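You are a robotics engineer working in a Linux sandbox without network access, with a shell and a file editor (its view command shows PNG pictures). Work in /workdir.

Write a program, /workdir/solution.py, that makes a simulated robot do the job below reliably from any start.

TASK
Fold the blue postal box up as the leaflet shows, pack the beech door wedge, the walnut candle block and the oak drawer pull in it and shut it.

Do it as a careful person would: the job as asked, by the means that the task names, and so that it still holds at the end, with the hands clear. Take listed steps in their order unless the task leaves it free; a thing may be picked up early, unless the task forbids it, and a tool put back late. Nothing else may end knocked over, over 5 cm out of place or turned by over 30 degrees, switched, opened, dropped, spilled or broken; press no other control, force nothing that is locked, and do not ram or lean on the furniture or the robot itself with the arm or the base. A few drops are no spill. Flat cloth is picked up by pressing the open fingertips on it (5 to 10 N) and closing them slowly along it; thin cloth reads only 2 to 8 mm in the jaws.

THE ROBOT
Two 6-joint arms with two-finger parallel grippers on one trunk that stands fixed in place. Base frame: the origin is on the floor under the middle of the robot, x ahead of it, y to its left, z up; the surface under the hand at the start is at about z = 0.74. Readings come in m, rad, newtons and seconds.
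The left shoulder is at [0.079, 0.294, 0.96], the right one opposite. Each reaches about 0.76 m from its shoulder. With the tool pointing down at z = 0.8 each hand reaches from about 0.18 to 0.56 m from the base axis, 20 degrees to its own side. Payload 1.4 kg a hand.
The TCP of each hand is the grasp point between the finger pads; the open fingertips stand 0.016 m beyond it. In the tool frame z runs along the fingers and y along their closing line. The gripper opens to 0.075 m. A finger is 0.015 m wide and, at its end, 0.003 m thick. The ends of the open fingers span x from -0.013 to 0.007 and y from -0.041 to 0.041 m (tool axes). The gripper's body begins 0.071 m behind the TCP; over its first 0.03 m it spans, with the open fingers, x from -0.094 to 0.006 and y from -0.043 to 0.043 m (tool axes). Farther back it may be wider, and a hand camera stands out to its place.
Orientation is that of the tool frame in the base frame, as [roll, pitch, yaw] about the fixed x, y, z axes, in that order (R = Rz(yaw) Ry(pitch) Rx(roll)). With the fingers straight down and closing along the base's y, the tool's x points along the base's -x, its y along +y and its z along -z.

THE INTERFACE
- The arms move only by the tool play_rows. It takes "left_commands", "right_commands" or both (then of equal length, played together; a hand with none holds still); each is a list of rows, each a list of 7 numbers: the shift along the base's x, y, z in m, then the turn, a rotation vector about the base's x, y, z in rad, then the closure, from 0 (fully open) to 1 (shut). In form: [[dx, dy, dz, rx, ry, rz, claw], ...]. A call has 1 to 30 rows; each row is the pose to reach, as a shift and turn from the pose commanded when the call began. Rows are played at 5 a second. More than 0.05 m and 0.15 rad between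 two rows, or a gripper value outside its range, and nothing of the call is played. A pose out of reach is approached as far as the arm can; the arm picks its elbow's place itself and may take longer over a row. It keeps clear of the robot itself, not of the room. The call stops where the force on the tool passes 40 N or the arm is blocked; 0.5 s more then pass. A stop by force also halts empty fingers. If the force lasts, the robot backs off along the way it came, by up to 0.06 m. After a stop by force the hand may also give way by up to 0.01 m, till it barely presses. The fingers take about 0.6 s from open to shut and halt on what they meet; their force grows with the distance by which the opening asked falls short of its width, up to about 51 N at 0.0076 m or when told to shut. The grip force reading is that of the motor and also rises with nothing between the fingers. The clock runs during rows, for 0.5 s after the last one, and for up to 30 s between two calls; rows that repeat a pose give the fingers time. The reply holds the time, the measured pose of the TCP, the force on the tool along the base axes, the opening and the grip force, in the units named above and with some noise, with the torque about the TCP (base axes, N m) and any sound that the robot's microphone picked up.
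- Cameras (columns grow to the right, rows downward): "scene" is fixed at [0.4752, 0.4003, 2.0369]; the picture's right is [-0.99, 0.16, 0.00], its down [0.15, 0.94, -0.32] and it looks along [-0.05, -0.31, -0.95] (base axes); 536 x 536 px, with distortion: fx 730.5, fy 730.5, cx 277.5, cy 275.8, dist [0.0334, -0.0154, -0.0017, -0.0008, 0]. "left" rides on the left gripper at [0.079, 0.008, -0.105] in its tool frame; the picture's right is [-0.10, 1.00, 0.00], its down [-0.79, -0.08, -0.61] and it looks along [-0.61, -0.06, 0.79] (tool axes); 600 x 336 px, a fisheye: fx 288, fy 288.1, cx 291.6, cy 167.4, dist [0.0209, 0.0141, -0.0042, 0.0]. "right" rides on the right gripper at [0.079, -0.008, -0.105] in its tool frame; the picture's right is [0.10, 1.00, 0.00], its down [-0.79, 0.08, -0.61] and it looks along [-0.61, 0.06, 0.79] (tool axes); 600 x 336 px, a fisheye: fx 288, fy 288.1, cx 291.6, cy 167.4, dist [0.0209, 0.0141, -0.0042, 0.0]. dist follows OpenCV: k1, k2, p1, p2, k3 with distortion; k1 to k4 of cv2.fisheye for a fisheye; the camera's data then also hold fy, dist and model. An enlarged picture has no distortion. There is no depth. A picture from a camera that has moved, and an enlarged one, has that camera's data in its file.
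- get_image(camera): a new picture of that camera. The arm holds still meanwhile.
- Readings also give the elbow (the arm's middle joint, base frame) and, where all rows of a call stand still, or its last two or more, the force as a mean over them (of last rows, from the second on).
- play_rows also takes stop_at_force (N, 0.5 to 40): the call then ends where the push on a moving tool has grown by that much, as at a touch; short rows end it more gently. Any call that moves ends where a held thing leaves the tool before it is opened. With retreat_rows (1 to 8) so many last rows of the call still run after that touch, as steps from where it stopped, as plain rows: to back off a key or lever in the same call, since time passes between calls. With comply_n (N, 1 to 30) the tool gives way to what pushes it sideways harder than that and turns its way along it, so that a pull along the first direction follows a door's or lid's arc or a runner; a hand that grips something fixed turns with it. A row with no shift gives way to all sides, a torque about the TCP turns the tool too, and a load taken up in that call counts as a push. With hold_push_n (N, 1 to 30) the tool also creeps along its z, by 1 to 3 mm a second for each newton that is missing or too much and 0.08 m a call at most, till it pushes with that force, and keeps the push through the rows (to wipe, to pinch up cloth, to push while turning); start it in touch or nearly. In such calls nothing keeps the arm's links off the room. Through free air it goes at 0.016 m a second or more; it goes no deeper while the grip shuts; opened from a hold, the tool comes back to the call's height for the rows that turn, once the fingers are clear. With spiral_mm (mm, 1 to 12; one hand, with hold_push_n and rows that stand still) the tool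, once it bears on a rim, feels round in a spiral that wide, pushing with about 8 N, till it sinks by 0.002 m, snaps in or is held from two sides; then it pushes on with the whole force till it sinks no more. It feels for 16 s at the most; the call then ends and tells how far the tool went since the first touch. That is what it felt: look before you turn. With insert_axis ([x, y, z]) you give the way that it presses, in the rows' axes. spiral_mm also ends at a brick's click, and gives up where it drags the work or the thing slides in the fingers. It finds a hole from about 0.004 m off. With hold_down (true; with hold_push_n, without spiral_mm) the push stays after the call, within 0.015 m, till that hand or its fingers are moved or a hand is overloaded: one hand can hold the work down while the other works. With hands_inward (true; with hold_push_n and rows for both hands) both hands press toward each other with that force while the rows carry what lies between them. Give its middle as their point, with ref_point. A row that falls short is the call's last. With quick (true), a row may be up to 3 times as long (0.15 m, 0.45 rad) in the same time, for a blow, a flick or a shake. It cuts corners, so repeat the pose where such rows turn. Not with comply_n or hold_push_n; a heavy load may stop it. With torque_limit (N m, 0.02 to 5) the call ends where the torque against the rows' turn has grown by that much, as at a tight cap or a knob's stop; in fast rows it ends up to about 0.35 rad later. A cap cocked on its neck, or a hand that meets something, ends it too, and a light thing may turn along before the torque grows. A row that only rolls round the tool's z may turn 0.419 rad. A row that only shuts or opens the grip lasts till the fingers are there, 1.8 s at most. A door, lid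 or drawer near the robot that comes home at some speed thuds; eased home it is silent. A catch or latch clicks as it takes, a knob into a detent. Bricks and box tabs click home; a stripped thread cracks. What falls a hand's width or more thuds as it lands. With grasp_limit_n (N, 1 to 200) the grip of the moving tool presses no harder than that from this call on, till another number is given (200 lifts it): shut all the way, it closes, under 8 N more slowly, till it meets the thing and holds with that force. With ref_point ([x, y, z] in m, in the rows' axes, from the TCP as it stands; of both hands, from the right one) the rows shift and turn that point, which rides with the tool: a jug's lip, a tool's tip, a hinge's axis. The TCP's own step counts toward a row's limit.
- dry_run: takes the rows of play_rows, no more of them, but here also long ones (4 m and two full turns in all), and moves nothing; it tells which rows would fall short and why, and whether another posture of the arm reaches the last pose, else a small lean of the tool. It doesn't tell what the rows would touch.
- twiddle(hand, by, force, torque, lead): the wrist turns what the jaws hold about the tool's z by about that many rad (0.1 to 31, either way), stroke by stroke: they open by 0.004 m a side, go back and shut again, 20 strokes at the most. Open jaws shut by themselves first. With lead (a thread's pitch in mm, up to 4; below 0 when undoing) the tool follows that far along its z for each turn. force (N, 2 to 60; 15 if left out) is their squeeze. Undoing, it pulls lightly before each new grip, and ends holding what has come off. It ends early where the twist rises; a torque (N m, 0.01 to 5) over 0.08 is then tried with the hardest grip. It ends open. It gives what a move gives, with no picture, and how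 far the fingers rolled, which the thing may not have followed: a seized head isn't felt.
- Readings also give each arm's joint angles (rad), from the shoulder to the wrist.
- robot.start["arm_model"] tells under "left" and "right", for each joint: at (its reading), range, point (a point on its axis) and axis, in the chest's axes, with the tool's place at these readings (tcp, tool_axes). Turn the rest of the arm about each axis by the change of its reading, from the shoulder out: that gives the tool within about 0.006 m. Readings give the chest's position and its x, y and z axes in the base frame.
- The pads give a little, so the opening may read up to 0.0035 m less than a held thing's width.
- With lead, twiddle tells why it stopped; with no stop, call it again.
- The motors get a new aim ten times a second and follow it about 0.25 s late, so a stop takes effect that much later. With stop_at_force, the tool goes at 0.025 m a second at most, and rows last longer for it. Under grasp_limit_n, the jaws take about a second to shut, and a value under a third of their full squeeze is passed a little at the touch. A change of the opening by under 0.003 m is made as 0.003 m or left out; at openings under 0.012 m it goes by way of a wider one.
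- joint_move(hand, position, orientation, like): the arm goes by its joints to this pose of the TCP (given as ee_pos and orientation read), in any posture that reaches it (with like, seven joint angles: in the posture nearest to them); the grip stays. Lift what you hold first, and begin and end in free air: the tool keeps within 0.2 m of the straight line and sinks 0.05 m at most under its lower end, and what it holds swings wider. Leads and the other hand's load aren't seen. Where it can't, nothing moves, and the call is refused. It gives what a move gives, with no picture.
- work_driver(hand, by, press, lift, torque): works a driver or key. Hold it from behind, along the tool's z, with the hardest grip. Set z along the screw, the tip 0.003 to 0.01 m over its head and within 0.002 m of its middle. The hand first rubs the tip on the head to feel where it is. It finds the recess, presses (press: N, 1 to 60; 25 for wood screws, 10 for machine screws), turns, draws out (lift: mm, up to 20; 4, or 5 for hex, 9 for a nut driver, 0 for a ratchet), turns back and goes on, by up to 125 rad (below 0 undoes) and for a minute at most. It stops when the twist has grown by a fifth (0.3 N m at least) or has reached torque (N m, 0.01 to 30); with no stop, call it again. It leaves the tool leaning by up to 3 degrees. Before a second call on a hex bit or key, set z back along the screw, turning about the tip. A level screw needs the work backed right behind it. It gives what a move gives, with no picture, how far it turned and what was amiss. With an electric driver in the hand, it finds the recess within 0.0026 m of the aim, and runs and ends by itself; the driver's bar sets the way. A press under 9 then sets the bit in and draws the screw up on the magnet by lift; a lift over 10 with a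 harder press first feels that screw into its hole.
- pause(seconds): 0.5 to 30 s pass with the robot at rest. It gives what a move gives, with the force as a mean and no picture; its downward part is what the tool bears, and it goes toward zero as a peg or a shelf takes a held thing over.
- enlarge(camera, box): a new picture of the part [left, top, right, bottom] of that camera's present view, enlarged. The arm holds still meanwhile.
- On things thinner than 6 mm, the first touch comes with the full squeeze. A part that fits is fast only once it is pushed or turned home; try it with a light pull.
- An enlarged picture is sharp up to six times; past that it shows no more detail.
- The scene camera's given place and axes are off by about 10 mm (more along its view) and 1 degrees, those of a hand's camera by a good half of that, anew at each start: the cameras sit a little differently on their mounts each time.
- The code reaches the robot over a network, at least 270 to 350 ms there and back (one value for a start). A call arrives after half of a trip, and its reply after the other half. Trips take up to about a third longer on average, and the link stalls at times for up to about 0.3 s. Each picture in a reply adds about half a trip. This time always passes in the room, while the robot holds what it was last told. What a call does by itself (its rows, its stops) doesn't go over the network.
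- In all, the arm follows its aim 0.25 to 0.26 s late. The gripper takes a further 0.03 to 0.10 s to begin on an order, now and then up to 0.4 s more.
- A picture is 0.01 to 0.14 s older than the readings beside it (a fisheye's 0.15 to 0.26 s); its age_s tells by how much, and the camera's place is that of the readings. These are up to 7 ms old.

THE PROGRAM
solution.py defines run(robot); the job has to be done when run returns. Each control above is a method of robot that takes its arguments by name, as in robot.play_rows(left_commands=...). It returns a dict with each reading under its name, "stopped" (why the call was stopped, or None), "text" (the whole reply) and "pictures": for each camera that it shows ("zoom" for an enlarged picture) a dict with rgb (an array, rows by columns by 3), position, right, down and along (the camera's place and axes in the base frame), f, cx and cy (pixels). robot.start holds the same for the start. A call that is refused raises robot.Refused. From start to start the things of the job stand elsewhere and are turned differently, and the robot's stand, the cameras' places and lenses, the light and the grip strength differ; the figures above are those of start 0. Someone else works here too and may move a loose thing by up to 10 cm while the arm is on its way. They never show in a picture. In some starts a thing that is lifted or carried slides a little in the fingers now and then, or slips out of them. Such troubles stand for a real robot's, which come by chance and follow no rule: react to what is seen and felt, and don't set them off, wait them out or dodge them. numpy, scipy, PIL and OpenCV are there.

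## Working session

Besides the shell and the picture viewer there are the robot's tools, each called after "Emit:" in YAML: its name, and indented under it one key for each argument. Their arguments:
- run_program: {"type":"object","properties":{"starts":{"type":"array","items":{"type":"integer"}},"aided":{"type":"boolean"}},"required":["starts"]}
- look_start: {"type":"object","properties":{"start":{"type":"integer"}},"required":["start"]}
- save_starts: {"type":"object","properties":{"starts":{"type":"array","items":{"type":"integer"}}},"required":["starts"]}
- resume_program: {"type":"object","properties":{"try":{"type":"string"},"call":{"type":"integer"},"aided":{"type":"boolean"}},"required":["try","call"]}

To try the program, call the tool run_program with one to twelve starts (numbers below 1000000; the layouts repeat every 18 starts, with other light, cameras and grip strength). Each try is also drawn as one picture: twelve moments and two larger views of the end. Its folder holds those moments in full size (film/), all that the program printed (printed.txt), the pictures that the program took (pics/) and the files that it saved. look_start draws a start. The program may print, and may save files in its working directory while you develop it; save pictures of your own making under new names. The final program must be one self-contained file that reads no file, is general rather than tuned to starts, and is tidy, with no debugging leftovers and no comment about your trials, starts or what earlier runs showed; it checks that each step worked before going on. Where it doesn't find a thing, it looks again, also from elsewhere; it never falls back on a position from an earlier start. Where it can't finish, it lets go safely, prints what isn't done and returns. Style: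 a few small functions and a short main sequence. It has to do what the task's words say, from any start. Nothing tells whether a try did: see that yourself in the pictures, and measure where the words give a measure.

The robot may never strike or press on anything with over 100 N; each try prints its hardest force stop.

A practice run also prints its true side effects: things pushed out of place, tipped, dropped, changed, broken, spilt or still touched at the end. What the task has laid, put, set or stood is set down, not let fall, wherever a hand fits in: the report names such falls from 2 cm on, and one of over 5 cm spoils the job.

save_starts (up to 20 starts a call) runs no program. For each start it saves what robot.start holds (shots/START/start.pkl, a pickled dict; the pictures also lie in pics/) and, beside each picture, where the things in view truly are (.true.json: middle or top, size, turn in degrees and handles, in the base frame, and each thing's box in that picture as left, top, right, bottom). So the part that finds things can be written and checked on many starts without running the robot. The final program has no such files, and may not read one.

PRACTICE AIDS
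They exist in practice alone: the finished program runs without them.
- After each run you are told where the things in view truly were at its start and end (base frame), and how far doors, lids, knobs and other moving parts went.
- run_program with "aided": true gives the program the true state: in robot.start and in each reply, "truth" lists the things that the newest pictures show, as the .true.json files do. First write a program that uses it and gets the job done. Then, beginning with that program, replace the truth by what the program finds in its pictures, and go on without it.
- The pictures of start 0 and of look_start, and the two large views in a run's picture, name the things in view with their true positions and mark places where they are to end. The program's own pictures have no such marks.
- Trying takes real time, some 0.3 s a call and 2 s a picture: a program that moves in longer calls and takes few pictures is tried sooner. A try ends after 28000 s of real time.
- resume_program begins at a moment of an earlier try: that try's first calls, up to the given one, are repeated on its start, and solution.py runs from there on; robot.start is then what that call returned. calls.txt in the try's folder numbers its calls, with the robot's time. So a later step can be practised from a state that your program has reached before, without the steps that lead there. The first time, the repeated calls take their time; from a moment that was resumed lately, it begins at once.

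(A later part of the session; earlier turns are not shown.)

```bash
cd /workdir; cat src/i_bench.py src/k_fold.py
```

```text
# ---------------------------------------------------------------- the bench

HOME = np.array([0.4, 0.0])      # where the middle of the blank is best worked on


def grown(block, by):
    return block[0], block[1] - by, block[2] + by


def item_block(name, T):
    return T, SIZES[name] * np.array([-0.5, -0.5, 0]), SIZES[name] * np.array([0.5, 0.5, 1])


class Bench:
    """The hands, and what is known of the things before them."""

    def __init__(self, robot):
        self.hands = Hands(robot)
        self.scene = np.eye(4)           # takes the scene camera's given pose to its true one
        self.box, self.guesses = Box(flat_pose(*TABLE_MIDDLE)), []      # guesses: angles that the next look may find
        self.items, self.packed = {}, {}                                # poses on the table, and in the box
        self.leaflet, self.table, self.mirrors = [], None, [1, -1]
        self.margin = 0.03               # round all things, for as long as the arms' errors aren't known
        self.rng = np.random.default_rng(0)

    def things(self, but=None):
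        blocks = self.leaflet + [item_block(name, T) for name, T in self.items.items() if name != but]
        return [CHEST] + [grown(block, self.margin) for block in blocks]

    def contents(self):
        return [item_block(name, self.box.T @ T) for name, T in self.packed.items()]

    def scene_view(self, points=None, doubt=(0.003, 0.001)):
        """The scene camera's view, enlarged round some points if they are given."""
        picture = self.hands.robot.start["pictures"]["scene"]
        size = np.array(picture["rgb"].shape[1::-1])
        if points is None:
            picture = self.hands.picture("scene")
        else:
            pixels = project(picture, self.scene @ camera_pose(picture), points)
            half = np.clip(np.ptp(pixels, axis=0).max() / 2 + 12, 45, size.min() / 2)
            middle = np.clip((pixels.min(0) + pixels.max(0)) / 2, half, size - half)
            picture = self.hands.enlarged(np.r_[middle - half, middle + half])
        return View(picture, self.scene @ camera_pose(picture), doubt)

    def hand_view(self, arm):
        self.hands.restate(arm)
        return View(self.hands.picture(arm.side), arm.camera(), (0.0007, 0.003))

    def expect(self, name, likely, low, high):
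        """Tells the next look at what angle a crease is likely to rest, and between which ones for sure."""
        self.box.angles[name] = likely
        self.guesses = [{name: angle} for angle in np.arange(low, high, 0.002 / min(depth(name) * len(family(name)), 0.12))]

    def look(self, arm=None):
        """Finds the box's place and angles anew, above all as a hand in free air sees them; gives how far it has moved."""
        views = [self.hand_view(arm)] if arm else []
        views.append(self.scene_view(apply(self.box.T, self.box.corners())))
        box, share = track(views, self.box, self.guesses)
        if share < 0.45:
            views.append(self.scene_view())
            rough = find_box(views, self.box, place_of(self.box.T), [0.15, 0.15, rad(48)])
            box, share = max([(box, share)] + [track(views, rough, self.guesses) for _ in [rough] if rough], key=lambda found: found[1])
        if share < 0.2:
            raise Failed("the box isn't to be seen")
        moved = np.abs(apply(inv(self.box.T) @ box.T, self.box.corners()) - self.box.corners()).max()
        self.box, self.guesses = box, []
        return moved

    def travel(self, poses, widths=None):
        """Takes hands through free air to poses, or to joint angles."""
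        goals = {arm: arm.solve(T)[0] if np.ndim(T) == 2 else T for arm, T in poses.items()}
        self.hands.swing(route(self.hands.arms, goals, widths or {}, self.things(), self.box.blocks(), self.rng), widths)

    def stand_by(self):
        self.travel({arm: standby(arm) for arm in self.hands.arms})

    def let_go(self):
        """Takes both hands back from whatever they touch, and out of the way."""
        for arm in self.hands.arms:
            if arm.tip()[2, 3] < TABLE + 0.12:
                self.hands.grip(arm, arm.width + 0.012, grasp_limit_n=200)
                with suppress(Failed):
                    self.hands.withdraw(arm, HOVER)
        self.stand_by()

    def plan_at(self, T, task):
        """The best plan for a task with the box standing at T."""
        return choose(self.hands.arms, Box(T, self.box.angles), self.things(), self.table, task)

    def places(self):
        """Where the box can slide to in a straight line, and what speaks against each place."""
        here = place_of(self.box.T)
        spots = np.r_[HOME, here[2]] + grid([0.14, 0.27, rad(60)], [0.02, 0.03, rad(12)])
        spots = spots[inside(self.table, apply(flat_pose(*spots.T), self.box.corners(["floor"]))).min(-1) > 0]
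        corners = self.box.corners()
        rim = np.vstack([corners, (corners + np.roll(corners, 1, 0)) / 2])
        clear = gaps((apply(flat_pose(*np.linspace(here + 0 * spots, spots, 7).T), rim), 0), self.things()).min(-1)
        spots = spots[(clear >= np.minimum(clear[:, :1], [0] + [0.015] * 5 + [0.025]) - 0.001).all(1)]
        T = flat_pose(*spots.T)
        astray = np.linalg.norm(apply(T, [0.04 * Y])[:, 0, :2] - HOME, axis=1) + 0.2 * np.abs(T[:, 0, 1])
        return T, 0.025 * np.linalg.norm((spots - here) * [1, 1, 0.2], axis=1) + 0.025 * (astray - astray.min(initial=1))

    def better_place(self, task, room, enough):
        """A place to which the box is worth sliding for a task that has so much room now, or None."""
        places, costs = self.places()
        best = min(room + 0.003, enough) - 0.02 * (room < 0), None
        hope = np.minimum(hopes(self.hands.arms, places, self.table, task.works), 0.014) - costs
        for k in np.argsort(-hope)[:50]:
            if hope[k] < best[0] + 0.002:
                break
            there = self.plan_at(places[k], task).room
            if there > room + 0.002 and min(there, 0.014) - costs[k] > best[0]:
                best = min(there, 0.014) - costs[k], places[k]
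        return best[1]

    def plan(self, task):
        """The best plan for a task, if need be after the box is slid to a better place."""
        task = task._replace(works=[work._replace(cost=work.cost + self.rng.uniform(0, 0.001)) for work in task.works])
        plan = self.plan_at(self.box.T, task)
        for enough in np.minimum(task.enough, [1, 0.001, 0.001]):
            log("plan", task.moving[:1], plan.room, describe(plan))
            if plan.room >= enough or (place := self.better_place(task, plan.room, enough)) is None:
                break
            slide(self, place)
            plan = self.plan_at(self.box.T, task)
        if plan.room < -0.006:
            raise Failed("the hands have no room")
        return plan

    def begin(self, plan, gap=0):
        """Brings the working hand to its start, and has the other one press the card down or keep away."""
        arm, other, first = plan.arm, self.hands.other(plan.arm), plan.work.strokes[0]
        aside = standby(other) if plan.hold is None else backed(self.box.T @ plan.hold, HOVER)
        self.travel({arm: self.box.T @ first.poses[0], other: aside}, {arm: first.widths[0], other: gap})
        if self.look(arm) > 0.03:
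            raise Failed("the box has been moved")
        if plan.hold is not None:
            down = self.box.T @ plan.hold
            self.hands.line(other, [raised(backed(down, 0.004), 0.005), down, down, down], 0.06, push=np.outer([0, -1, -5, -10], Z))

    def do(self, arm, s, **options):
        """Makes a stroke; one that ends in free air is taken to its end even after a stop."""
        poses = self.box.T @ s.poses
        reply = self.hands.line(arm, poses, s.speed, s.widths, wrench(s.pushes, self.box.T[:3, :3]), **options)
        if reply["stopped"] and not s.pushes[-1].any():
            self.hands.line(arm, [arm.tip(), poses[-1]], s.speed, s.widths[-1], **options)

    def do_both(self, strokes):
        """Takes both hands at once to the ends of their strokes."""
        self.hands.together({arm: (self.box.T @ s.poses[-1], s.widths[-1], wrench(s.pushes[-1], self.box.T[:3, :3]))
                             for arm, s in strokes.items()})

    def place(self, arm, name, side=0):
        """Where a hand's fingertips are in the frame of a crease: their middle, or the inner (-1) or outer (1) one."""
        T = inv(self.box.T @ self.box.crease(name)) @ arm.tip()
        return T[:3, 3] + side * T[:3, 1] * np.sign(T[0, 1]) * arm.width / 2 - corner_drop(T[:3, :3]) * Z

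    def end(self, plan):
        """Has the holding hand let go, and looks at what has come of the work."""
        if plan.hold is not None:
            self.hands.withdraw(self.hands.other(plan.arm), HOVER)
        self.look(plan.arm)


def box_grips(bench):
    """Ways to take the box along, by a wall or by pressing on its floor: the fingertips' pose, opening and push."""
    box, grips = bench.box, []
    turns = [upright(yaw) @ about(1, pitch) for yaw in (np.pi / 2, -np.pi / 2) for pitch in rad([0, 25, -25])]
    for wall in ("side+", "side-"):
        if box.angles[wall] > rad(70):
            grips += [(box.crease(wall) @ pose(R, arc(0.033, box.angles[wall], along)[0]), 0.028, 0, wall)
                      for R in turns for along in (0, 0.04, -0.04)]
    if not grips:
        grips = [(pose(about(2, yaw) @ R, [u, v, CARD + corner_drop(R)]), 0.06, 13, "floor")
                 for R in turns for yaw in rad([0, 45, 90, 135]) for u, v in ((0, 0), (0.04, 0), (-0.04, 0), (0, 0.04))]
    return [(T, width, press) for T, width, press, held in grips
            if gaps(hand_balls(width, box.T @ T), box.blocks(set(PANELS) - {held}) + bench.contents()).min() > 0.001]


def slide(bench, goal):
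    """Slides the box to another place."""
    def way():
        return inv(bench.box.T) @ between(bench.box.T, goal, np.linspace(0, 1, 7))
    works = []
    for grip, width, press in box_grips(bench):
        poses = np.array([raised(grip, 0.05), *(way() @ grip), raised(way()[-1] @ grip, 0.05)])
        works.append(Work([Stroke(poses, np.full(9, width), wrench(np.outer([0] + [-press] * 7 + [0], Z)), 0.08)],
                          None, None, 0.002 * abs(grip[2, 0]), (grip, width, press)))
    plan = bench.plan(Task(works, NAMES, enough=-1))
    hands, arm, (grip, width, press) = bench.hands, plan.arm, plan.work.how
    bench.begin(plan)
    poses = bench.box.T @ way() @ grip
    hands.line(arm, [raised(poses[0], 0.005), poses[0], poses[0]], 0.07, push=np.outer([0, 0.2, 1], -press * Z))
    if not press:
        hands.grip(arm, 0, grasp_limit_n=15)
    bench.box.T = goal
    hands.line(arm, poses, 0.07, push=press * (0.25 * unit(poses[-1, :3, 3] - poses[0, :3, 3] + 0.01 * Z) - Z))
    hands.grip(arm, width, grasp_limit_n=200)
    hands.withdraw(arm, 0.05)
    bench.look(arm)


# ---------------------------------------------------------------- side walls, wings and flap

# For each kind of panel: how far it is bent (degrees), for how long (s), and at what angle it must rest at least.
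FOLDS = {"side": (150, 12, 77), "ear": (165, 4, 79), "wing": (165, 5, 92), "flap": (100, 0.5, 42)}


def kind(name):
    return name.strip("+-").split()[-1]


def sprung(angle):
    """Where a crease comes to rest that was bent so far."""
    return 0.57 * (angle - rad(12))


def fold_each(bench, names, task_of, fold):
    """Folds panels till they stay up, always the one within the best reach first."""
    for _ in range(3 * len(names)):
        names = [name for name in names if bench.box.angles[name] < rad(FOLDS[kind(name)][2])]
        if not names:
            return
        tasks = [task_of(bench.box, name) for name in names]
        fold(bench, bench.plan(max(tasks, key=lambda task: bench.plan_at(bench.box.T, task).room)))
    raise Failed("a panel doesn't stay up")


class Nip:
    """The jaws stand across a crease: the inner finger pins the card, the outer one takes the panel up and over."""

    def __init__(self, name, yaw, pitch, along):
        self.name, self.yaw, self.pitch, self.along = name, yaw, pitch, along

    def stroke(self, box, back, rolls, widths, press=0, lift=0, inward=0, height=0, squeeze=0, speed=0.05):
        """The inner finger stands so far back from the crease, and the hand rolls about its tip."""
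        rolls, widths, press, lift, inward, height = np.broadcast_arrays(*map(np.atleast_1d, (rolls, widths, press, lift, inward, height)))
        none = np.zeros(len(rolls))
        R = leaning(self.yaw + none, np.pi + none, rolls) @ about(1, self.pitch)
        points = np.c_[none - back, none + self.along, CARD / 2 + height + corner_drop(R) + 0.002 * np.sin(rolls).clip(0)]
        pushes = np.c_[-inward, none, lift - press, none, -(press + lift) * widths / 2 * np.cos(rolls), none]
        return stroke(box.crease(self.name), R, points, widths, pushes, speed, -X)._replace(widths=widths - squeeze)


def nip_task(box, name):
    middle, aside = (0.225 * box.crease(name)[1, 1], 0.02) if kind(name) == "wing" else (0, 0.04)
    nips = [Nip(name, yaw, pitch, middle + along) for along in (0, aside, -aside) for yaw in (np.pi / 2, -np.pi / 2)
            for pitch in rad([0, 15, -15] if kind(name) == "side" else [0, 15, -15, 30, -30])]
    return Task([Work([n.stroke(box, 0.025, 0, JAW, height=0.055), n.stroke(box, 0.025, rad([0, 30, 15]), [0.07, 0.06, 0.02], 28, 4, 4)],
                      None, None, abs(n.pitch) / 140, n) for n in nips], [name])


def nip_over(bench, arm, nip, back, roll):
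    """Shuts the jaws on a raised panel till it is bent as far as its kind needs, and keeps it so."""
    bend, dwell, _ = FOLDS[kind(nip.name)]
    bend = rad(bend)
    last = max(back * np.cos(roll) + depth(nip.name) * np.cos(bend - roll) + 0.0015, back * np.sin(bend) / np.sin(bend - roll))
    widths = np.linspace(arm.width, min(last, arm.width), 5)[1:]
    rolls = np.interp(widths, [back, back + 0.02], [roll, roll if roll > 0.5 else roll / 2])
    bench.do(arm, nip.stroke(bench.box, back, rolls, widths, 25, inward=3, speed=0.02), grasp_limit_n=15)
    bench.hands.wait(dwell)
    bench.box.angles[nip.name] = sprung(bend)


def nip_once(bench, arm, nip):
    """Bends a panel a stage further: first by friction at its edge, then from below."""
    box, r, rest = bench.box, depth(nip.name), bench.box.angles[nip.name]
    flat, tilt = rest < rad(4), rad(-2.5)
    back = min(JAW - r * np.cos(rest) - 0.005, r + 0.004)
    log("NIP", nip.name, round(np.degrees(rest)), 12, 2, "toward %.2f" % ((box.T @ box.crease(nip.name))[:2, 0] @ unit((arm.tip()[:3, 3] - arm.foot)[:2])), "far %.2f" % np.linalg.norm((arm.tip()[:3, 3] - arm.foot)[:2]), "pitch %.0f" % np.degrees(nip.pitch))
    edge, roll = back + r * np.cos(rest), np.arctan2(0.013, back)
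    bench.expect(nip.name, 2 * rest + rad(8), rest - rad(6), rad(112))
    bench.do(arm, chain(nip.stroke(box, back, tilt, JAW, height=[0.012, 0.005]),
                        nip.stroke(box, back, tilt, [JAW, edge, edge, edge], [3, 6, 14, 21], [-1, -3, -3, -3]),
                        nip.stroke(box, back, tilt, edge, 25, -3 * flat, np.linspace(0, 2, 4), squeeze=0.008)),
             grasp_limit_n=12 if flat else 10)
    if rest < rad(45):
        back = np.clip(arm.width + 0.001 - r * np.cos(rest), back - 0.008, back)
        rolls = np.linspace(0, 5.8 * r if flat else rad(30), 4)
        widths = back * np.cos(rolls) + r * np.cos(np.arcsin(np.minimum(np.sin(rest) + back / r * np.sin(rolls), 0.8)))
        bench.do(arm, nip.stroke(box, back, rolls, widths, 28, [2, 5, 4, 4], 2, squeeze=0.011, speed=0.03))
        roll = rolls[-1]
    if rest > rad(32):
        nip_over(bench, arm, nip, back, roll)
    widths = np.minimum(arm.width + np.array([0.005, 0.03, JAW, JAW]), JAW)
    bench.do(arm, chain(nip.stroke(box, back, roll * np.array([1, 1, 0.5, 0]), widths, [24, 15, 10, 2]),
                        nip.stroke(box, back, 0, JAW, height=[0.004, 0.025])))
    bench.look(arm)


def nip_up(bench, plan):
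    """Raises a panel with one hand, till it stays up."""
    arm, nip = plan.arm, plan.work.how
    bench.begin(plan)
    for _ in range(7):
        if bench.box.angles[nip.name] < rad(FOLDS[kind(nip.name)][2]):
            nip_once(bench, arm, nip)
    bench.hands.line(arm, [raised(arm.tip(arm.goal), 0.035)], grasp_limit_n=200)


# ---------------------------------------------------------------- the ears

class Ear:
    """The jaws stand astride an ear and turn with it about its crease, up to the angle last."""

    def __init__(self, name, flip, lean, last):
        self.name, self.flip, self.lean, self.last = name, flip, lean, last

    def stroke(self, box, angles, width, height=0.032, slack=0):
        """With slack, the jaws allow for the side wall's leaning out."""
        side = "side" + self.name[-1]
        frame = box.folded({side: np.pi / 2}).crease(self.name)
        out = arc(1, angles) @ frame[:3, :3].T
        yaw = azimuth(out * self.flip)
        points = frame[:3, 3] * [1, 1, 0] + (0.039 + 0.005 * self.flip) * out + np.multiply.outer(height + 0 * yaw, Z)
        points += np.multiply.outer(slack * 0.045 * np.cos(box.angles[side]), PANELS[side][2])
        return Stroke(pose(upright(yaw) @ about(1, -(heading(yaw) @ self.lean)), points), width + 0 * yaw, wrench(0 * points), 0.07)

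    def entering(self, box, above):
        return self.stroke(box, [box.angles[self.name]] * 2, 0.044, np.array([above, 0.032]), np.array([1, 0.7]))


def ear_task(box, name):
    side, end = 1 if name[-1] == "+" else -1, 1 if name[0] == "b" else -1
    holds = presses([[u, v, CARD] for u, v in ((-0.03 * side, -0.04 * end), (0, -0.11 * end), (0.05, -0.17), (-0.05, -0.17),
                                               (0.06, 0.18), (-0.06, 0.18), (0.06, 0.27), (-0.06, 0.27))])
    start, until = box.angles[name], rad(FOLDS["ear"][0])
    ears = [Ear(name, flip, lean, last) for last in (until, rad(125), rad(95)) if last > min(1.75 * start + 0.3, until - 0.01)
            for flip in (1, -1) for lean in (0 * X, 0.3 * X, -0.3 * X, 0.3 * Y, -0.3 * Y)]
    return Task([Work([ear.entering(box, 0.075), ear.stroke(box, np.linspace(start, ear.last, 7), 0.004),
                       ear.stroke(box, sprung(ear.last), 0.02, 0.075)], holds, -10 * Z,
                      0.012 * (ear.last < until) + 0.004 * (until - ear.last) + 0.005 * np.linalg.norm(ear.lean), ear) for ear in ears],
                [name], [{name: angle} for angle in rad([45, 90, 135])])


def fold_ear(bench, plan):
    arm, ear = plan.arm, plan.work.how
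    bench.begin(plan)
    box, start, rest = bench.box, bench.box.angles[ear.name], sprung(ear.last)
    bench.expect(ear.name, rest, start - rad(6), rad(112))
    bench.do(arm, ear.entering(box, 0.05))
    bench.hands.grip(arm, 0.0035)
    bench.do(arm, ear.stroke(box, np.linspace(start, ear.last, 12), 0.0035))
    bench.hands.wait(FOLDS["ear"][1])
    bench.do(arm, chain(ear.stroke(box, np.linspace(ear.last, rest, 6), np.linspace(0.008, 0.016, 6)), ear.stroke(box, rest, 0.02, 0.075)))
    bench.end(plan)


# ---------------------------------------------------------------- raising the front wall

def behind_edge(front, bend, sink):
    """Where a fingertip stands behind the front wall's panels, so far under their far edge, in the frame of that wall's crease.

    The inner wall is turned by bend from the front wall."""
    slope = front + bend
    edge = arc(0.0508, front) + arc(0.0069, front + bend / 2) + arc(0.0491, slope) + arc(CARD / 2, slope - np.pi / 2)
    return edge - arc(sink, np.maximum(slope, np.pi / 2))


def bend_of(box):
    return box.angles["rim"] + box.angles["inner"]


def expect_front(bench, likely, most):
    """Tells the next look where the front wall may rest; its top may have been bent, too."""
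    bench.box.angles["front"] = likely
    bench.guesses = [{"front": front, "rim": bend} for front in np.arange(0, most, rad(2.2)) for bend in rad(np.arange(0, 41, 4))]


class Pad:
    """The pad of the outer finger at the far edge of the front wall's panels, in the frame of that wall's crease."""
    r, lift, press, until = 0.1068, 2.6, 11, rad(70)

    def __init__(self, R, along):
        self.R, self.along = R, along * Y

    def stroke(self, box, points, pushes=(0, 0, 0), speed=0.06):
        return stroke(box.crease("front"), self.R, points + self.along + corner_drop(self.R) * Z, 0.04, pushes, speed, X)

    def beside(self, *heights):
        return (self.r + 0.007) * X + np.outer(np.array(heights) - CARD / 2, Z)

    def lifting(self, box):
        """Lands beside the flat panels, presses on their edge and takes it up by friction."""
        up = rad([2, 10, 25, 45])
        pushes = arc(-self.press * np.array([1, 1, 0.7, 0.4]), 0.9 * up) + arc(self.lift * np.array([0.3, 0.8, 1, 1]), 0.9 * up + np.pi / 2)
        return [self.stroke(box, self.beside(0.015, 0.004, 0, 0), np.outer([0, 0, -3, -4], Z), 0.05),
                self.stroke(box, self.beside(0, 0, 0) - 0.007 * X, [[-4, 0, -3], [-8, 0, -3], [-self.press, 0, -2]], 0.02),
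                self.stroke(box, arc(self.r - 0.003, up) - CARD / 2 * Z, pushes, 0.04), self.stroke(box, self.beside(0.04))]

    def entering(self, box):
        """Gets under the raised edge."""
        return [self.stroke(box, self.beside(0.03, 0.003, 0.001), speed=0.06),
                self.stroke(box, self.beside(0.001, 0.001) - 0.007 * X, np.outer([-2, -self.lift - 1], X), 0.03)]

    def behind(self, box, fronts):
        """Where the pad's end is with the wall pushed to these angles, and its top giving way a little."""
        return behind_edge(fronts, bend_of(box) + rad(16), np.interp(fronts, rad([0, 30]), [0.007, 0.011]))

    def bending(self, box, fronts, offset=0):
        chords = fronts + bend_of(box) / 2 + rad(8)
        inward, onward = np.interp(chords, rad([10, 30, 55, 75]), [1.3, 1, 0.4, 0]), np.interp(chords, rad([35, 80]), [1.1, 0.7])
        return self.stroke(box, self.behind(box, fronts) + offset, self.lift * (arc(-inward, chords) + arc(onward, chords + np.pi / 2)))

    def leaving(self, box):
        back = self.behind(box, np.linspace(self.until - rad(10), rad(17), 5))
        return self.stroke(box, np.vstack([back, back[-1] * X + (self.r + 0.025) * Z]), speed=0.08)


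def front_task(box):
    frame, works = box.crease("front"), []
    for along in (0, 0.018, -0.018):
        holds = presses(apply(frame, [[-back, along + aside, CARD / 2] for back in (0.085, 0.11) for aside in (0, 0.018, -0.018)]))
        for yaw in (np.pi / 2, -np.pi / 2):
            for pitch in rad([0, 15, -15, 30, -30]):
                pad = Pad(leaning(yaw, 0, rad(5)) @ about(1, pitch), along)
                strokes = [pad.stroke(box, pad.beside(0.05)), pad.lifting(box)[2], pad.bending(box, rad([50, 70])), pad.leaving(box)]
                works.append(Work(strokes, holds, 0.6 * pad.press * frame[:3, 0] - 20 * Z, abs(pitch) / 140, pad))
    return Task(works, family("front"), [{"front": angle} for angle in rad([45, 60, 80])])


def break_front(bench, arm, pad):
    """Breaks the front wall's crease, so that a fingertip fits under the far edge."""
    for _ in range(5):
        if bench.box.angles["front"] + bend_of(bench.box) / 2 > rad(7):
            return
        expect_front(bench, rad(10), rad(24))
        for s in pad.lifting(bench.box):
            bench.do(arm, s, hold=20)
        bench.look(arm)
    raise Failed("the front wall doesn't come up")


def raise_front(bench):
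    """Bends the front wall up till it stays well off the table."""
    if bench.box.angles["front"] > rad(25):
        return
    plan = bench.plan(front_task(bench.box))
    arm, pad = plan.arm, plan.work.how
    bench.begin(plan)
    break_front(bench, arm, pad)
    box, offset = bench.box, np.zeros(3)
    fronts = np.linspace(box.angles["front"] - rad(6), pad.until, 5)
    expect_front(bench, sprung(pad.until), rad(46))
    for s in pad.entering(box):
        bench.do(arm, s, hold=HOLD)
    for step in np.c_[fronts[:-1], fronts[1:]]:
        bench.do(arm, pad.bending(box, step, offset), hold=HOLD)
        offset += 0.5 * (pad.behind(box, step)[1] - bench.place(arm, "front", 1)) * [1, 0, 1]
    bench.do(arm, pad.leaving(bench.box), hold=10)
    bench.end(plan)
    if bench.box.angles["front"] < rad(25):
        raise Failed("the front wall doesn't stay up")


# ---------------------------------------------------------------- rolling the inner wall over the ears

ROLLED = {name: rad(angle) for name, angle in (("front", 90), ("rim", 77), ("inner", 102), ("side+", 88), ("side-", 88),
                                               ("front ear+", 90), ("front ear-", 90))}


class Roller:
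    """The inner finger, which raises the front wall and rolls its top over the ears; the outer one backs the wall."""

    def __init__(self, R):
        self.R = R

    def stroke(self, box, points, widths=0.045, pushes=(0, 0, 0), speed=0.06, side=-X):
        return stroke(box.crease("front"), self.R, points + corner_drop(self.R) * Z, widths, pushes, speed, side)

    def centred(self, box, points, widths, pushes=(0, 0, 0), speed=0.06):
        return self.stroke(box, np.array(points), widths, pushes, speed, 0 * X)

    def on_top(self, bends, front=np.pi / 2):
        """Where the finger is with the inner wall turned so far from the front wall."""
        return behind_edge(front, bends, 0.018) + np.outer(np.interp(bends, rad([60, 120]), [0.003, 0]), X)

    def raising(self, box):
        """Comes down behind the wall and pushes it upright."""
        angles = np.linspace(box.angles["front"], np.pi / 2, 4)
        points = self.on_top(bend_of(box) + 0 * angles, angles)
        start = [[0.017, 0, 0.04], [0.017, 0, 0.002]] + np.maximum(arc(0.054, angles[0]) - points[0], 0) * X
        return self.stroke(box, np.vstack([points[0] + start, points]), pushes=np.vstack([0 * X, 0 * X, arc(1.5, angles + np.pi / 2)]))

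    def rolling(self, box, bends, offset=0):
        bends = np.atleast_1d(bends)
        points = self.on_top(bends)
        pushes = arc(-np.interp(bends, rad([30, 70]), [7, 5]), bends) - np.outer(np.interp(bends, rad([0, 50]), [3, 0]), Z)
        pushes[:, 0] = np.minimum(pushes[:, 0], 0)
        widths = np.interp(bends, rad([95, 115]), [0.012, 0.002]) - points[:, 0]
        return self.stroke(box, points + offset, np.where(bends < rad(80), 0.05, widths), pushes)

    def pinching(self, box):
        """Slides down the doubled wall and lets go slowly, so that the tabs drop into the mouths of their slots."""
        high, low = [-0.0035, 0, 0.02], [-0.0035, 0, 0.008]
        return [self.centred(box, [high] * 2, 0.004), self.centred(box, [high, low, low], 0.008, -8 * Z, 0.03),
                self.centred(box, [low] * 2, 0.0115), self.centred(box, [low] * 2, 0.015)]

    def pressing(self, box, along, force):
        top = np.array([-0.006, along, 0.054])
        return self.centred(box, top + np.outer([0.012, 0, 0, 0, 0, 0.012], Z), 0.003, np.outer([0, 2, force, force, 0, 0], -Z))


def roll_task(box):
    holds = presses([[u, v, CARD] for v in (0.05, 0.11, 0.18, 0.26) for u in (0, 0.02, -0.02)])
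    rollers = [Roller(upright(yaw) @ about(1, pitch)) for yaw in (np.pi / 2, -np.pi / 2) for pitch in rad([0, 15, -15, 30, -30])]
    return Task([Work([roller.raising(box), roller.rolling(box, rad([10, 60, 100, 175]))], holds, np.array([0, -4.2, -HOLD]),
                      abs(roller.R[2, 0]) / 140, roller) for roller in rollers],
                family("front"), [{"front": a, "rim": b, "inner": b} for a, b in rad([[45, 0], [90, 0], [90, 25], [90, 50]])])


def roll_over(bench, arm, roller):
    """Turns the inner wall down over the ears and pinches it upright."""
    box, bends = bench.box, rad(np.arange(181))
    offset, bend = np.zeros(3), bend_of(box)
    bench.do(arm, roller.raising(box), hold=HOLD)
    bench.guesses = [ROLLED] + [{"front": f, "rim": b, "inner": b} for f in rad(np.arange(36, 62, 3)) for b in rad(np.arange(0, 58, 3))]
    for _ in range(14):
        goal = min(bend + rad(25), rad(160))
        bench.do(arm, roller.rolling(box, goal, offset), hold=HOLD)
        place = bench.place(arm, "front", -1) * [1, 0, 1]
        offset += 0.5 * (roller.on_top(goal)[0] - place)
        bend = bends[np.linalg.norm(roller.on_top(bends) - place, axis=1).argmin()]
        log("   bend", np.degrees(bend), "offset", offset * 1e3)
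        if bend > rad(135):
            break
    bench.hands.grip(arm, 0.004)
    for s in roller.pinching(box):
        bench.do(arm, s, hold=10)
    wall = bench.place(arm, "front")
    bench.do(arm, roller.centred(box, [wall, wall * [1, 1, 0] + 0.075 * Z], 0.018), hold=10)
    bench.box = box.folded({name: ROLLED[name] for name in ("front", "rim", "inner")})
    bench.look(arm)


def roll_front(bench):
    """Rolls the front wall's top over the ears, and presses on it till both tabs have clicked home."""
    plan = bench.plan(roll_task(bench.box))
    arm, roller = plan.arm, plan.work.how
    bench.begin(plan)
    if bench.box.angles["front"] < rad(80):
        bench.hands.clicks = 0
        roll_over(bench, arm, roller)
    for along, force in ((0, 16), (0.045, 24), (-0.045, 24), (0, 30)):
        if bench.hands.clicks < 2 and bench.box.angles["front"] > rad(80):
            bench.do(arm, roller.pressing(bench.box, along, force), hold=10)
    bench.end(plan)
    if bench.hands.clicks < 2:
        raise Failed("the inner wall's tabs don't click home")
```

Emit:
run_program:
  starts: [1,2,3,4,5,7,8,9,12,13]
  aided: true

```text
start 1: the program ran to its end; ended at 2296 s after 803 calls; force stops 1, the hardest at 40 N; side effects: none; picture: runs/059_start1/film.png
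truly, at the start (base frame, m): blue postal box middle [0.38, -0.143, 0.741], turned 101.0 degrees; beech door wedge middle [0.633, 0.01, 0.754], turned -156.0 degrees; blue postal box inside top [0.378, -0.143, 0.743], turned 101.0 degrees; walnut candle block middle [0.5, 0.126, 0.754], turned -155.0 degrees; oak drawer pull middle [0.536, 0.276, 0.754], turned -110.0 degrees; blue postal box back wall middle [0.275, -0.163, 0.741], turned to -0.0 degrees (shut 90.0, open 0.0); blue postal box right back ear middle [0.255, -0.053, 0.741], turned to 0.0 degrees (shut 90.0, open 0.0); blue postal box right side middle [0.359, -0.033, 0.741], turned to 0.0 degrees (shut 90.0, open 0.0); blue postal box lid middle [0.174, -0.181, 0.741], turned to 0.0 degrees (shut 90.0, open 0.0); blue postal box right lid wing middle [0.152, -0.082, 0.741], turned to 0.0 degrees (shut 90.0, open 0.0); blue postal box left back ear middle [0.295, -0.273, 0.741], turned to 0.0 degrees (shut 90.0, open 0.0); blue postal box left side middle [0.4, -0.253, 0.741], turned to 0.0 degrees (shut 90.0, open 0.0); blue postal box front wall middle [0.485, -0.124, 0.741], turned to -0.0 degrees (shut 90.0, open 0.0); blue postal box right front ear middle [0.465, -0.013, 0.741], turned to -0.0 degrees (shut 90.0, open 0.0); blue postal box wall top middle [0.514, -0.118, 0.741], turned to -0.0 degrees (shut 90.0, open 0.0); blue postal box left lid wing middle [0.19, -0.282, 0.741], turned to 0.0 degrees (shut 90.0, open 0.0)
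truly, at the end (base frame, m): blue postal box middle [0.379, -0.057, 0.742], turned 106.0 degrees; beech door wedge middle [0.721, 0.058, 0.754], turned -156.0 degrees; blue postal box inside top [0.378, -0.057, 0.743], turned 106.0 degrees; walnut candle block middle [0.5, 0.126, 0.754], turned -155.0 degrees; oak drawer pull middle [0.536, 0.276, 0.754], turned -110.0 degrees; blue postal box left front ear middle [0.508, -0.113, 0.767], turned to -0.7 degrees (shut 90.0, open 0.0); blue postal box right front ear middle [0.457, 0.062, 0.766], turned to -1.4 degrees (shut 90.0, open 0.0); blue postal box front wall middle [0.482, -0.027, 0.742], turned to -0.0 degrees (shut 90.0, open 0.0); blue postal box right side middle [0.354, 0.031, 0.767], turned to 78.3 degrees (shut 90.0, open 0.0); blue postal box wall top middle [0.51, -0.019, 0.742], turned to -0.1 degrees (shut 90.0, open 0.0); blue postal box inner wall middle [0.537, -0.011, 0.742], turned to 0.1 degrees (shut 90.0, open 0.0); blue postal box left side middle [0.404, -0.143, 0.767], turned to 82.6 degrees (shut 90.0, open 0.0); box leaflet middle [0.698, -0.24, 0.873], turned -129.0 degrees; blue postal box right back ear middle [0.251, 0.001, 0.766], turned to 0.1 degrees (shut 90.0, open 0.0); blue postal box back wall middle [0.276, -0.087, 0.742], turned to -0.0 degrees (shut 90.0, open 0.0); blue postal box left back ear middle [0.302, -0.173, 0.767], turned to -0.2 degrees (shut 90.0, open 0.0)
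truly, parts that move: blue postal box back wall turns from 90 (shut) to 0 (open) degrees: -0 at the start, -0.7 to 2.3 on the way, -0 at the end; blue postal box right back ear turns from 90 (shut) to 0 (open) degrees: 0 at the start, -9.5 to 0.3 on the way, 0.1 at the end; blue postal box right side turns from 90 (shut) to 0 (open) degrees: 0 at the start, 0 to 139.2 on the way, 78.3 at the end; blue postal box lid turns from 90 (shut) to 0 (open) degrees: 0 at the start, -0.3 to 0 on the way, 0 at the end; blue postal box right lid wing turns from 90 (shut) to 0 (open) degrees: 0 at the start, 0 to 0.5 on the way, 0.5 at the end; blue postal box left back ear turns from 90 (shut) to 0 (open) degrees: 0 at the start, -9.7 to 0.4 on the way, -0.2 at the end; blue postal box left side turns from 90 (shut) to 0 (open) degrees: 0 at the start, 0 to 139.3 on the way, 82.6 at the end; blue postal box front wall turns from 90 (shut) to 0 (open) degrees: -0 at the start, -0.3 to 0.9 on the way, -0 at the end

start 2: the program ran to its end; ended at 2133 s after 765 calls; force stops 0; side effects: none; picture: runs/059_start2/film.png
truly, at the start (base frame, m): blue postal box middle [0.459, -0.03, 0.741], turned 140.0 degrees; beech door wedge middle [0.726, -0.023, 0.754], turned -10.0 degrees; blue postal box inside top [0.458, -0.031, 0.743], turned 140.0 degrees; walnut candle block middle [0.742, 0.121, 0.754], turned -53.0 degrees; oak drawer pull middle [0.644, 0.191, 0.754], turned -111.0 degrees; blue postal box lid middle [0.323, -0.189, 0.741], turned to 0.0 degrees (shut 90.0, open 0.0); blue postal box back wall middle [0.389, -0.111, 0.741], turned to -0.0 degrees (shut 90.0, open 0.0); blue postal box left lid wing middle [0.398, -0.257, 0.741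], turned to 0.0 degrees (shut 90.0, open 0.0); blue postal box left back ear middle [0.475, -0.184, 0.741], turned to 0.0 degrees (shut 90.0, open 0.0); blue postal box right lid wing middle [0.244, -0.126, 0.741], turned to 0.0 degrees (shut 90.0, open 0.0); blue postal box right back ear middle [0.304, -0.038, 0.741], turned to 0.0 degrees (shut 90.0, open 0.0); blue postal box lid flap middle [0.26, -0.263, 0.741], turned to 0.0 degrees (shut 90.0, open 0.0); blue postal box right side middle [0.373, 0.043, 0.741], turned to 0.0 degrees (shut 90.0, open 0.0); blue postal box left side middle [0.544, -0.102, 0.741], turned to 0.0 degrees (shut 90.0, open 0.0); blue postal box right front ear middle [0.443, 0.125, 0.741], turned to -0.0 degrees (shut 90.0, open 0.0); blue postal box front wall middle [0.528, 0.052, 0.741], turned to -0.0 degrees (shut 90.0, open 0.0)
truly, at the end (base frame, m): blue postal box middle [0.411, 0.011, 0.742], turned 139.0 degrees; beech door wedge middle [0.726, -0.023, 0.754], turned -10.0 degrees; blue postal box inside top [0.41, 0.009, 0.743], turned 139.0 degrees; walnut candle block middle [0.742, 0.121, 0.754], turned -53.0 degrees; oak drawer pull middle [0.644, 0.191, 0.754], turned -111.0 degrees; blue postal box right front ear middle [0.409, 0.154, 0.766], turned to -1.3 degrees (shut 90.0, open 0.0); blue postal box left lid wing middle [0.349, -0.217, 0.742], turned to 0.4 degrees (shut 90.0, open 0.0); blue postal box left back ear middle [0.41, -0.129, 0.767], turned to 0.1 degrees (shut 90.0, open 0.0); blue postal box front wall middle [0.48, 0.092, 0.742], turned to 0.0 degrees (shut 90.0, open 0.0); blue postal box right side middle [0.339, 0.072, 0.766], turned to 72.9 degrees (shut 90.0, open 0.0); blue postal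 box lid middle [0.274, -0.148, 0.741], turned to 0.1 degrees (shut 90.0, open 0.0); blue postal box wall top middle [0.499, 0.114, 0.742], turned to -0.0 degrees (shut 90.0, open 0.0); blue postal box back wall middle [0.341, -0.071, 0.742], turned to -0.1 degrees (shut 90.0, open 0.0); blue postal box inner wall middle [0.518, 0.136, 0.742], turned to -0.0 degrees (shut 90.0, open 0.0); blue postal box left front ear middle [0.549, 0.034, 0.767], turned to 0.1 degrees (shut 90.0, open 0.0); blue postal box lid flap middle [0.211, -0.222, 0.742], turned to 0.1 degrees (shut 90.0, open 0.0)
truly, parts that move: blue postal box lid turns from 90 (shut) to 0 (open) degrees: 0 at the start, -0.2 to 0.1 on the way, 0.1 at the end; blue postal box back wall turns from 90 (shut) to 0 (open) degrees: -0 at the start, -0.1 to 0.2 on the way, -0.1 at the end; blue postal box left lid wing turns from 90 (shut) to 0 (open) degrees: 0 at the start, 0 to 0.4 on the way, 0.4 at the end; blue postal box left back ear turns from 90 (shut) to 0 (open) degrees: 0 at the start, -9.4 to 0.3 on the way, 0.1 at the end; blue postal box right lid wing turns from 90 (shut) to 0 (open) degrees: 0 at the start, 0 to 0.1 on the way, 0 at the end; blue postal box right back ear turns from 90 (shut) to 0 (open) degrees: 0 at the start, -5.7 to 0.1 on the way, -0.1 at the end; blue postal box lid flap turns from 90 (shut) to 0 (open) degrees: 0 at the start, 0 to 0.1 on the way, 0.1 at the end; blue postal box right side turns from 90 (shut) to 0 (open) degrees: 0 at the start, 0 to 137.3 on the way, 72.9 at the end

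start 3: the program ran to its end; ended at 2135 s after 760 calls; force stops 0; side effects: none; picture: runs/059_start3/film.png
truly, at the start (base frame, m): blue postal box middle [0.441, -0.014, 0.741], turned 124.0 degrees; beech door wedge middle [0.748, 0.218, 0.754], turned 150.0 degrees; blue postal box inside top [0.44, -0.015, 0.743], turned 124.0 degrees; walnut candle block middle [0.643, 0.159, 0.754], turned 165.0 degrees; oak drawer pull middle [0.536, 0.213, 0.754], turned -47.0 degrees; blue postal box back wall middle [0.352, -0.074, 0.741], turned to -0.0 degrees (shut 90.0, open 0.0); blue postal box lid middle [0.268, -0.131, 0.741], turned to 0.0 degrees (shut 90.0, open 0.0); blue postal box right back ear middle [0.29, 0.019, 0.741], turned to 0.0 degrees (shut 90.0, open 0.0); blue postal box right lid wing middle [0.208, -0.048, 0.741], turned to 0.0 degrees (shut 90.0, open 0.0); blue postal box left back ear middle [0.415, -0.166, 0.741], turned to 0.0 degrees (shut 90.0, open 0.0); blue postal box left lid wing middle [0.322, -0.217, 0.741], turned to 0.0 degrees (shut 90.0, open 0.0); blue postal box lid flap middle [0.187, -0.185, 0.741], turned to 0.0 degrees (shut 90.0, open 0.0); blue postal box right side middle [0.378, 0.079, 0.741], turned to 0.0 degrees (shut 90.0, open 0.0); blue postal box left side middle [0.504, -0.107, 0.741], turned to 0.0 degrees (shut 90.0, open 0.0); blue postal box right front ear middle [0.468, 0.139, 0.741], turned to -0.0 degrees (shut 90.0, open 0.0); blue postal box front wall middle [0.53, 0.046, 0.741], turned to -0.0 degrees (shut 90.0, open 0.0)
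truly, at the end (base frame, m): blue postal box middle [0.446, -0.014, 0.742], turned 124.0 degrees; beech door wedge middle [0.748, 0.218, 0.754], turned 150.0 degrees; blue postal box inside top [0.444, -0.015, 0.743], turned 124.0 degrees; walnut candle block middle [0.643, 0.159, 0.754], turned 165.0 degrees; oak drawer pull middle [0.536, 0.213, 0.754], turned -47.0 degrees; blue postal box right front ear middle [0.483, 0.122, 0.766], turned to -0.9 degrees (shut 90.0, open 0.0); blue postal box back wall middle [0.357, -0.075, 0.742], turned to -0.0 degrees (shut 90.0, open 0.0); blue postal box right back ear middle [0.306, 0.002, 0.766], turned to -0.1 degrees (shut 90.0, open 0.0); blue postal box front wall middle [0.534, 0.046, 0.742], turned to 0.0 degrees (shut 90.0, open 0.0); blue postal box left back ear middle [0.408, -0.149, 0.767], turned to 0.1 degrees (shut 90.0, open 0.0); blue postal box right side middle [0.394, 0.062, 0.767], turned to 77.7 degrees (shut 90.0, open 0.0); blue postal box lid middle [0.272, -0.132, 0.742], turned to 0.0 degrees (shut 90.0, open 0.0); blue postal box wall top middle [0.558, 0.062, 0.742], turned to -0.1 degrees (shut 90.0, open 0.0); blue postal box inner wall middle [0.582, 0.078, 0.742], turned to -0.0 degrees (shut 90.0, open 0.0); blue postal box right lid wing middle [0.213, -0.049, 0.742], turned to 0.2 degrees (shut 90.0, open 0.0); blue postal box left lid wing middle [0.327, -0.218, 0.742], turned to 0.2 degrees (shut 90.0, open 0.0)
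truly, parts that move: blue postal box back wall turns from 90 (shut) to 0 (open) degrees: -0 at the start, -0 to 0.3 on the way, -0 at the end; blue postal box lid turns from 90 (shut) to 0 (open) degrees: 0 at the start, -0.3 to 0.2 on the way, 0 at the end; blue postal box right back ear turns from 90 (shut) to 0 (open) degrees: 0 at the start, -5.6 to 0.2 on the way, -0.1 at the end; blue postal box right lid wing turns from 90 (shut) to 0 (open) degrees: 0 at the start, 0 to 0.2 on the way, 0.2 at the end; blue postal box left back ear turns from 90 (shut) to 0 (open) degrees: 0 at the start, -10.7 to 0.6 on the way, 0.1 at the end; blue postal box left lid wing turns from 90 (shut) to 0 (open) degrees: 0 at the start, 0 to 0.2 on the way, 0.2 at the end; blue postal box lid flap turns from 90 (shut) to 0 (open) degrees: 0 at the start, 0 to 0 on the way, -0 at the end; blue postal box right side turns from 90 (shut) to 0 (open) degrees: 0 at the start, 0 to 137.3 on the way, 77.7 at the end

start 4: the program ran to its end; ended at 2190 s after 779 calls; force stops 0; side effects: none; picture: runs/059_start4/film.png
truly, at the start (base frame, m): blue postal box middle [0.365, 0.217, 0.741], turned -168.0 degrees; beech door wedge middle [0.561, 0.518, 0.754], turned -9.0 degrees; blue postal box inside top [0.365, 0.215, 0.743], turned -168.0 degrees; walnut candle block middle [0.432, 0.48, 0.754], turned -143.0 degrees; oak drawer pull middle [0.32, 0.482, 0.754], turned -32.0 degrees; blue postal box right back ear middle [0.278, 0.088, 0.741], turned to 0.0 degrees (shut 90.0, open 0.0); blue postal box right lid wing middle [0.311, -0.013, 0.741], turned to 0.0 degrees (shut 90.0, open 0.0); blue postal box lid middle [0.41, 0.012, 0.741],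 turned to 0.0 degrees (shut 90.0, open 0.0); blue postal box back wall middle [0.388, 0.112, 0.741], turned to -0.0 degrees (shut 90.0, open 0.0); blue postal box right side middle [0.255, 0.193, 0.741], turned to -0.0 degrees (shut 90.0, open 0.0); blue postal box lid flap middle [0.43, -0.083, 0.741], turned to 0.0 degrees (shut 90.0, open 0.0); blue postal box inner wall middle [0.33, 0.377, 0.741], turned to -0.0 degrees (shut 90.0, open 0.0); blue postal box left lid wing middle [0.51, 0.031, 0.741], turned to 0.0 degrees (shut 90.0, open 0.0); blue postal box left back ear middle [0.497, 0.136, 0.741], turned to 0.0 degrees (shut 90.0, open 0.0); blue postal box right front ear middle [0.233, 0.298, 0.741], turned to -0.0 degrees (shut 90.0, open 0.0); blue postal box wall top middle [0.336, 0.35, 0.741], turned to -0.0 degrees (shut 90.0, open 0.0)
truly, at the end (base frame, m): blue postal box middle [0.398, 0.057, 0.742], turned -177.0 degrees; beech door wedge middle [0.561, 0.518, 0.754], turned -9.0 degrees; blue postal box inside top [0.398, 0.055, 0.743], turned -177.0 degrees; walnut candle block middle [0.432, 0.48, 0.754], turned -143.0 degrees; oak drawer pull middle [0.32, 0.482, 0.754], turned -32.0 degrees; blue postal box back wall middle [0.404, -0.05, 0.742], turned to -0.0 degrees (shut 90.0, open 0.0); blue postal box left front ear middle [0.483, 0.17, 0.767], turned to -0.2 degrees (shut 90.0, open 0.0); blue postal box right back ear middle [0.313, -0.055, 0.767], turned to -0.2 degrees (shut 90.0, open 0.0); blue postal box front wall middle [0.392, 0.164, 0.742], turned to 0.1 degrees (shut 90.0, open 0.0); blue postal box left side middle [0.489, 0.062, 0.767], turned to 79.6 degrees (shut 90.0, open 0.0); blue postal box lid middle [0.41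, -0.152, 0.741], turned to 0.0 degrees (shut 90.0, open 0.0); blue postal box left back ear middle [0.495, -0.044, 0.767], turned to -0.2 degrees (shut 90.0, open 0.0); blue postal box wall top middle [0.39, 0.193, 0.742], turned to -0.1 degrees (shut 90.0, open 0.0); blue postal box inner wall middle [0.388, 0.221, 0.742], turned to -0.1 degrees (shut 90.0, open 0.0); blue postal box right lid wing middle [0.309, -0.161, 0.742], turned to 0.2 degrees (shut 90.0, open 0.0); blue postal box right front ear middle [0.301, 0.159, 0.767], turned to -0.2 degrees (shut 90.0, open 0.0)
truly, parts that move: blue postal box right back ear turns from 90 (shut) to 0 (open) degrees: 0 at the start, -4.6 to 0.3 on the way, -0.2 at the end; blue postal box right lid wing turns from 90 (shut) to 0 (open) degrees: 0 at the start, 0 to 0.2 on the way, 0.2 at the end; blue postal box lid turns from 90 (shut) to 0 (open) degrees: 0 at the start, -0.5 to 0.1 on the way, 0 at the end; blue postal box back wall turns from 90 (shut) to 0 (open) degrees: -0 at the start, -0.4 to 0.4 on the way, -0 at the end; blue postal box right side turns from 90 (shut) to 0 (open) degrees: -0 at the start, -0 to 136.8 on the way, 80 at the end; blue postal box lid flap turns from 90 (shut) to 0 (open) degrees: 0 at the start, 0 to 0 on the way, -0 at the end; blue postal box inner wall turns from 90 (shut) to 0 (open) degrees: -0 at the start, -0.1 to -0 on the way, -0.1 at the end; blue postal box left lid wing turns from 90 (shut) to 0 (open) degrees: 0 at the start, 0 to 0.2 on the way, 0.2 at the end

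start 5: the program ran to its end; ended at 2095 s after 761 calls; force stops 0; side effects: none; picture: runs/059_start5/film.png
truly, at the start (base frame, m): blue postal box middle [0.333, 0.193, 0.741], turned 178.0 degrees; beech door wedge middle [0.522, 0.565, 0.754], turned 56.0 degrees; blue postal box inside top [0.333, 0.191, 0.743], turned 178.0 degrees; walnut candle block middle [0.455, 0.424, 0.754], turned -74.0 degrees; oak drawer pull middle [0.282, 0.48, 0.754], turned -125.0 degrees; blue postal box right lid wing middle [0.226, -0.017, 0.741], turned to 0.0 degrees (shut 90.0, open 0.0); blue postal box lid middle [0.327, -0.017, 0.741], turned to 0.0 degrees (shut 90.0, open 0.0); blue postal box inner wall middle [0.338, 0.357, 0.741], turned to -0.0 degrees (shut 90.0, open 0.0); blue postal box right back ear middle [0.218, 0.089, 0.741], turned to 0.0 degrees (shut 90.0, open 0.0); blue postal box back wall middle [0.33, 0.085, 0.741], turned to -0.0 degrees (shut 90.0, open 0.0); blue postal box right front ear middle [0.224, 0.303, 0.741], turned to -0.0 degrees (shut 90.0, open 0.0); blue postal box wall top middle [0.337, 0.329, 0.741], turned to -0.0 degrees (shut 90.0, open 0.0); blue postal box front wall middle [0.336, 0.3, 0.741], turned to -0.0 degrees (shut 90.0, open 0.0); blue postal box lid flap middle [0.325, -0.114, 0.741], turned to 0.0 degrees (shut 90.0, open 0.0); blue postal box left lid wing middle [0.429, -0.023, 0.741], turned to 0.0 degrees (shut 90.0, open 0.0); blue postal box right side middle [0.221, 0.196, 0.741], turned to -0.0 degrees (shut 90.0, open 0.0)
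truly, at the end (base frame, m): blue postal box middle [0.382, 0.092, 0.742], turned 178.0 degrees; beech door wedge middle [0.522, 0.565, 0.754], turned 56.0 degrees; blue postal box inside top [0.382, 0.09, 0.743], turned 178.0 degrees; walnut candle block middle [0.455, 0.424, 0.754], turned -74.0 degrees; oak drawer pull middle [0.282, 0.48, 0.754], turned -125.0 degrees; blue postal box left front ear middle [0.477, 0.197, 0.767], turned to -0.3 degrees (shut 90.0, open 0.0); blue postal box back wall middle [0.379, -0.015, 0.742], turned to -0.0 degrees (shut 90.0, open 0.0); blue postal box front wall middle [0.386, 0.199, 0.742], turned to 0.1 degrees (shut 90.0, open 0.0); blue postal box right back ear middle [0.288, -0.012, 0.767], turned to -0.3 degrees (shut 90.0, open 0.0); blue postal box left back ear middle [0.47, -0.018, 0.767], turned to 0.0 degrees (shut 90.0, open 0.0); blue postal box left side middle [0.474, 0.089, 0.767], turned to 78.9 degrees (shut 90.0, open 0.0); blue postal box wall top middle [0.387, 0.228, 0.742], turned to -0.1 degrees (shut 90.0, open 0.0); blue postal box lid middle [0.376, -0.117, 0.742], turned to 0.0 degrees (shut 90.0, open 0.0); blue postal box inner wall middle [0.387, 0.257, 0.742], turned to -0.0 degrees (shut 90.0, open 0.0); blue postal box right front ear middle [0.295, 0.202, 0.767], turned to -0.3 degrees (shut 90.0, open 0.0); blue postal box right lid wing middle [0.274, -0.117, 0.742], turned to 0.2 degrees (shut 90.0, open 0.0)
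truly, parts that move: blue postal box right lid wing turns from 90 (shut) to 0 (open) degrees: 0 at the start, 0 to 0.2 on the way, 0.2 at the end; blue postal box lid turns from 90 (shut) to 0 (open) degrees: 0 at the start, -0.3 to 0.1 on the way, 0 at the end; blue postal box inner wall turns from 90 (shut) to 0 (open) degrees: -0 at the start, -0.1 to -0 on the way, -0 at the end; blue postal box right back ear turns from 90 (shut) to 0 (open) degrees: 0 at the start, -3.8 to 0.1 on the way, -0.3 at the end; blue postal box back wall turns from 90 (shut) to 0 (open) degrees: -0 at the start, -0.1 to 0.3 on the way, -0 at the end; blue postal box right front ear turns from 90 (shut) to 0 (open) degrees: -0 at the start, -3.8 to 0.5 on the way, -0.3 at the end; blue postal box wall top turns from 90 (shut) to 0 (open) degrees: -0 at the start, -0.1 to -0 on the way, -0.1 at the end; blue postal box front wall turns from 90 (shut) to 0 (open) degrees: -0 at the start, -0 to 0.6 on the way, 0.1 at the end

start 7: the program ran to its end; ended at 2114 s after 759 calls; force stops 0; side effects: none; picture: runs/059_start7/film.png
truly, at the start (base frame, m): blue postal box middle [0.405, -0.182, 0.741], turned 156.0 degrees; beech door wedge middle [0.664, -0.032, 0.754], turned -19.0 degrees; blue postal box inside top [0.404, -0.184, 0.743], turned 156.0 degrees; walnut candle block middle [0.533, 0.073, 0.754], turned -71.0 degrees; oak drawer pull middle [0.362, 0.104, 0.754], turned -23.0 degrees; blue postal box back wall middle [0.361, -0.28, 0.741], turned to -0.0 degrees (shut 90.0, open 0.0); blue postal box right back ear middle [0.259, -0.234, 0.741], turned to 0.0 degrees (shut 90.0, open 0.0); blue postal box right side middle [0.303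, -0.136, 0.741], turned to -0.0 degrees (shut 90.0, open 0.0); blue postal box lid middle [0.319, -0.373, 0.741], turned to -0.0 degrees (shut 90.0, open 0.0); blue postal box right lid wing middle [0.225, -0.334, 0.741], turned to 0.0 degrees (shut 90.0, open 0.0); blue postal box left back ear middle [0.463, -0.326, 0.741], turned to 0.0 degrees (shut 90.0, open 0.0); blue postal box left side middle [0.507, -0.229, 0.741], turned to -0.0 degrees (shut 90.0, open 0.0); blue postal box front wall middle [0.449, -0.085, 0.741], turned to -0.0 degrees (shut 90.0, open 0.0); blue postal box right front ear middle [0.347, -0.038, 0.741], turned to -0.0 degrees (shut 90.0, open 0.0); blue postal box left lid wing middle [0.41, -0.418, 0.741], turned to 0.0 degrees (shut 90.0, open 0.0); blue postal box wall top middle [0.461, -0.058, 0.741], turned to -0.0 degrees (shut 90.0, open 0.0)
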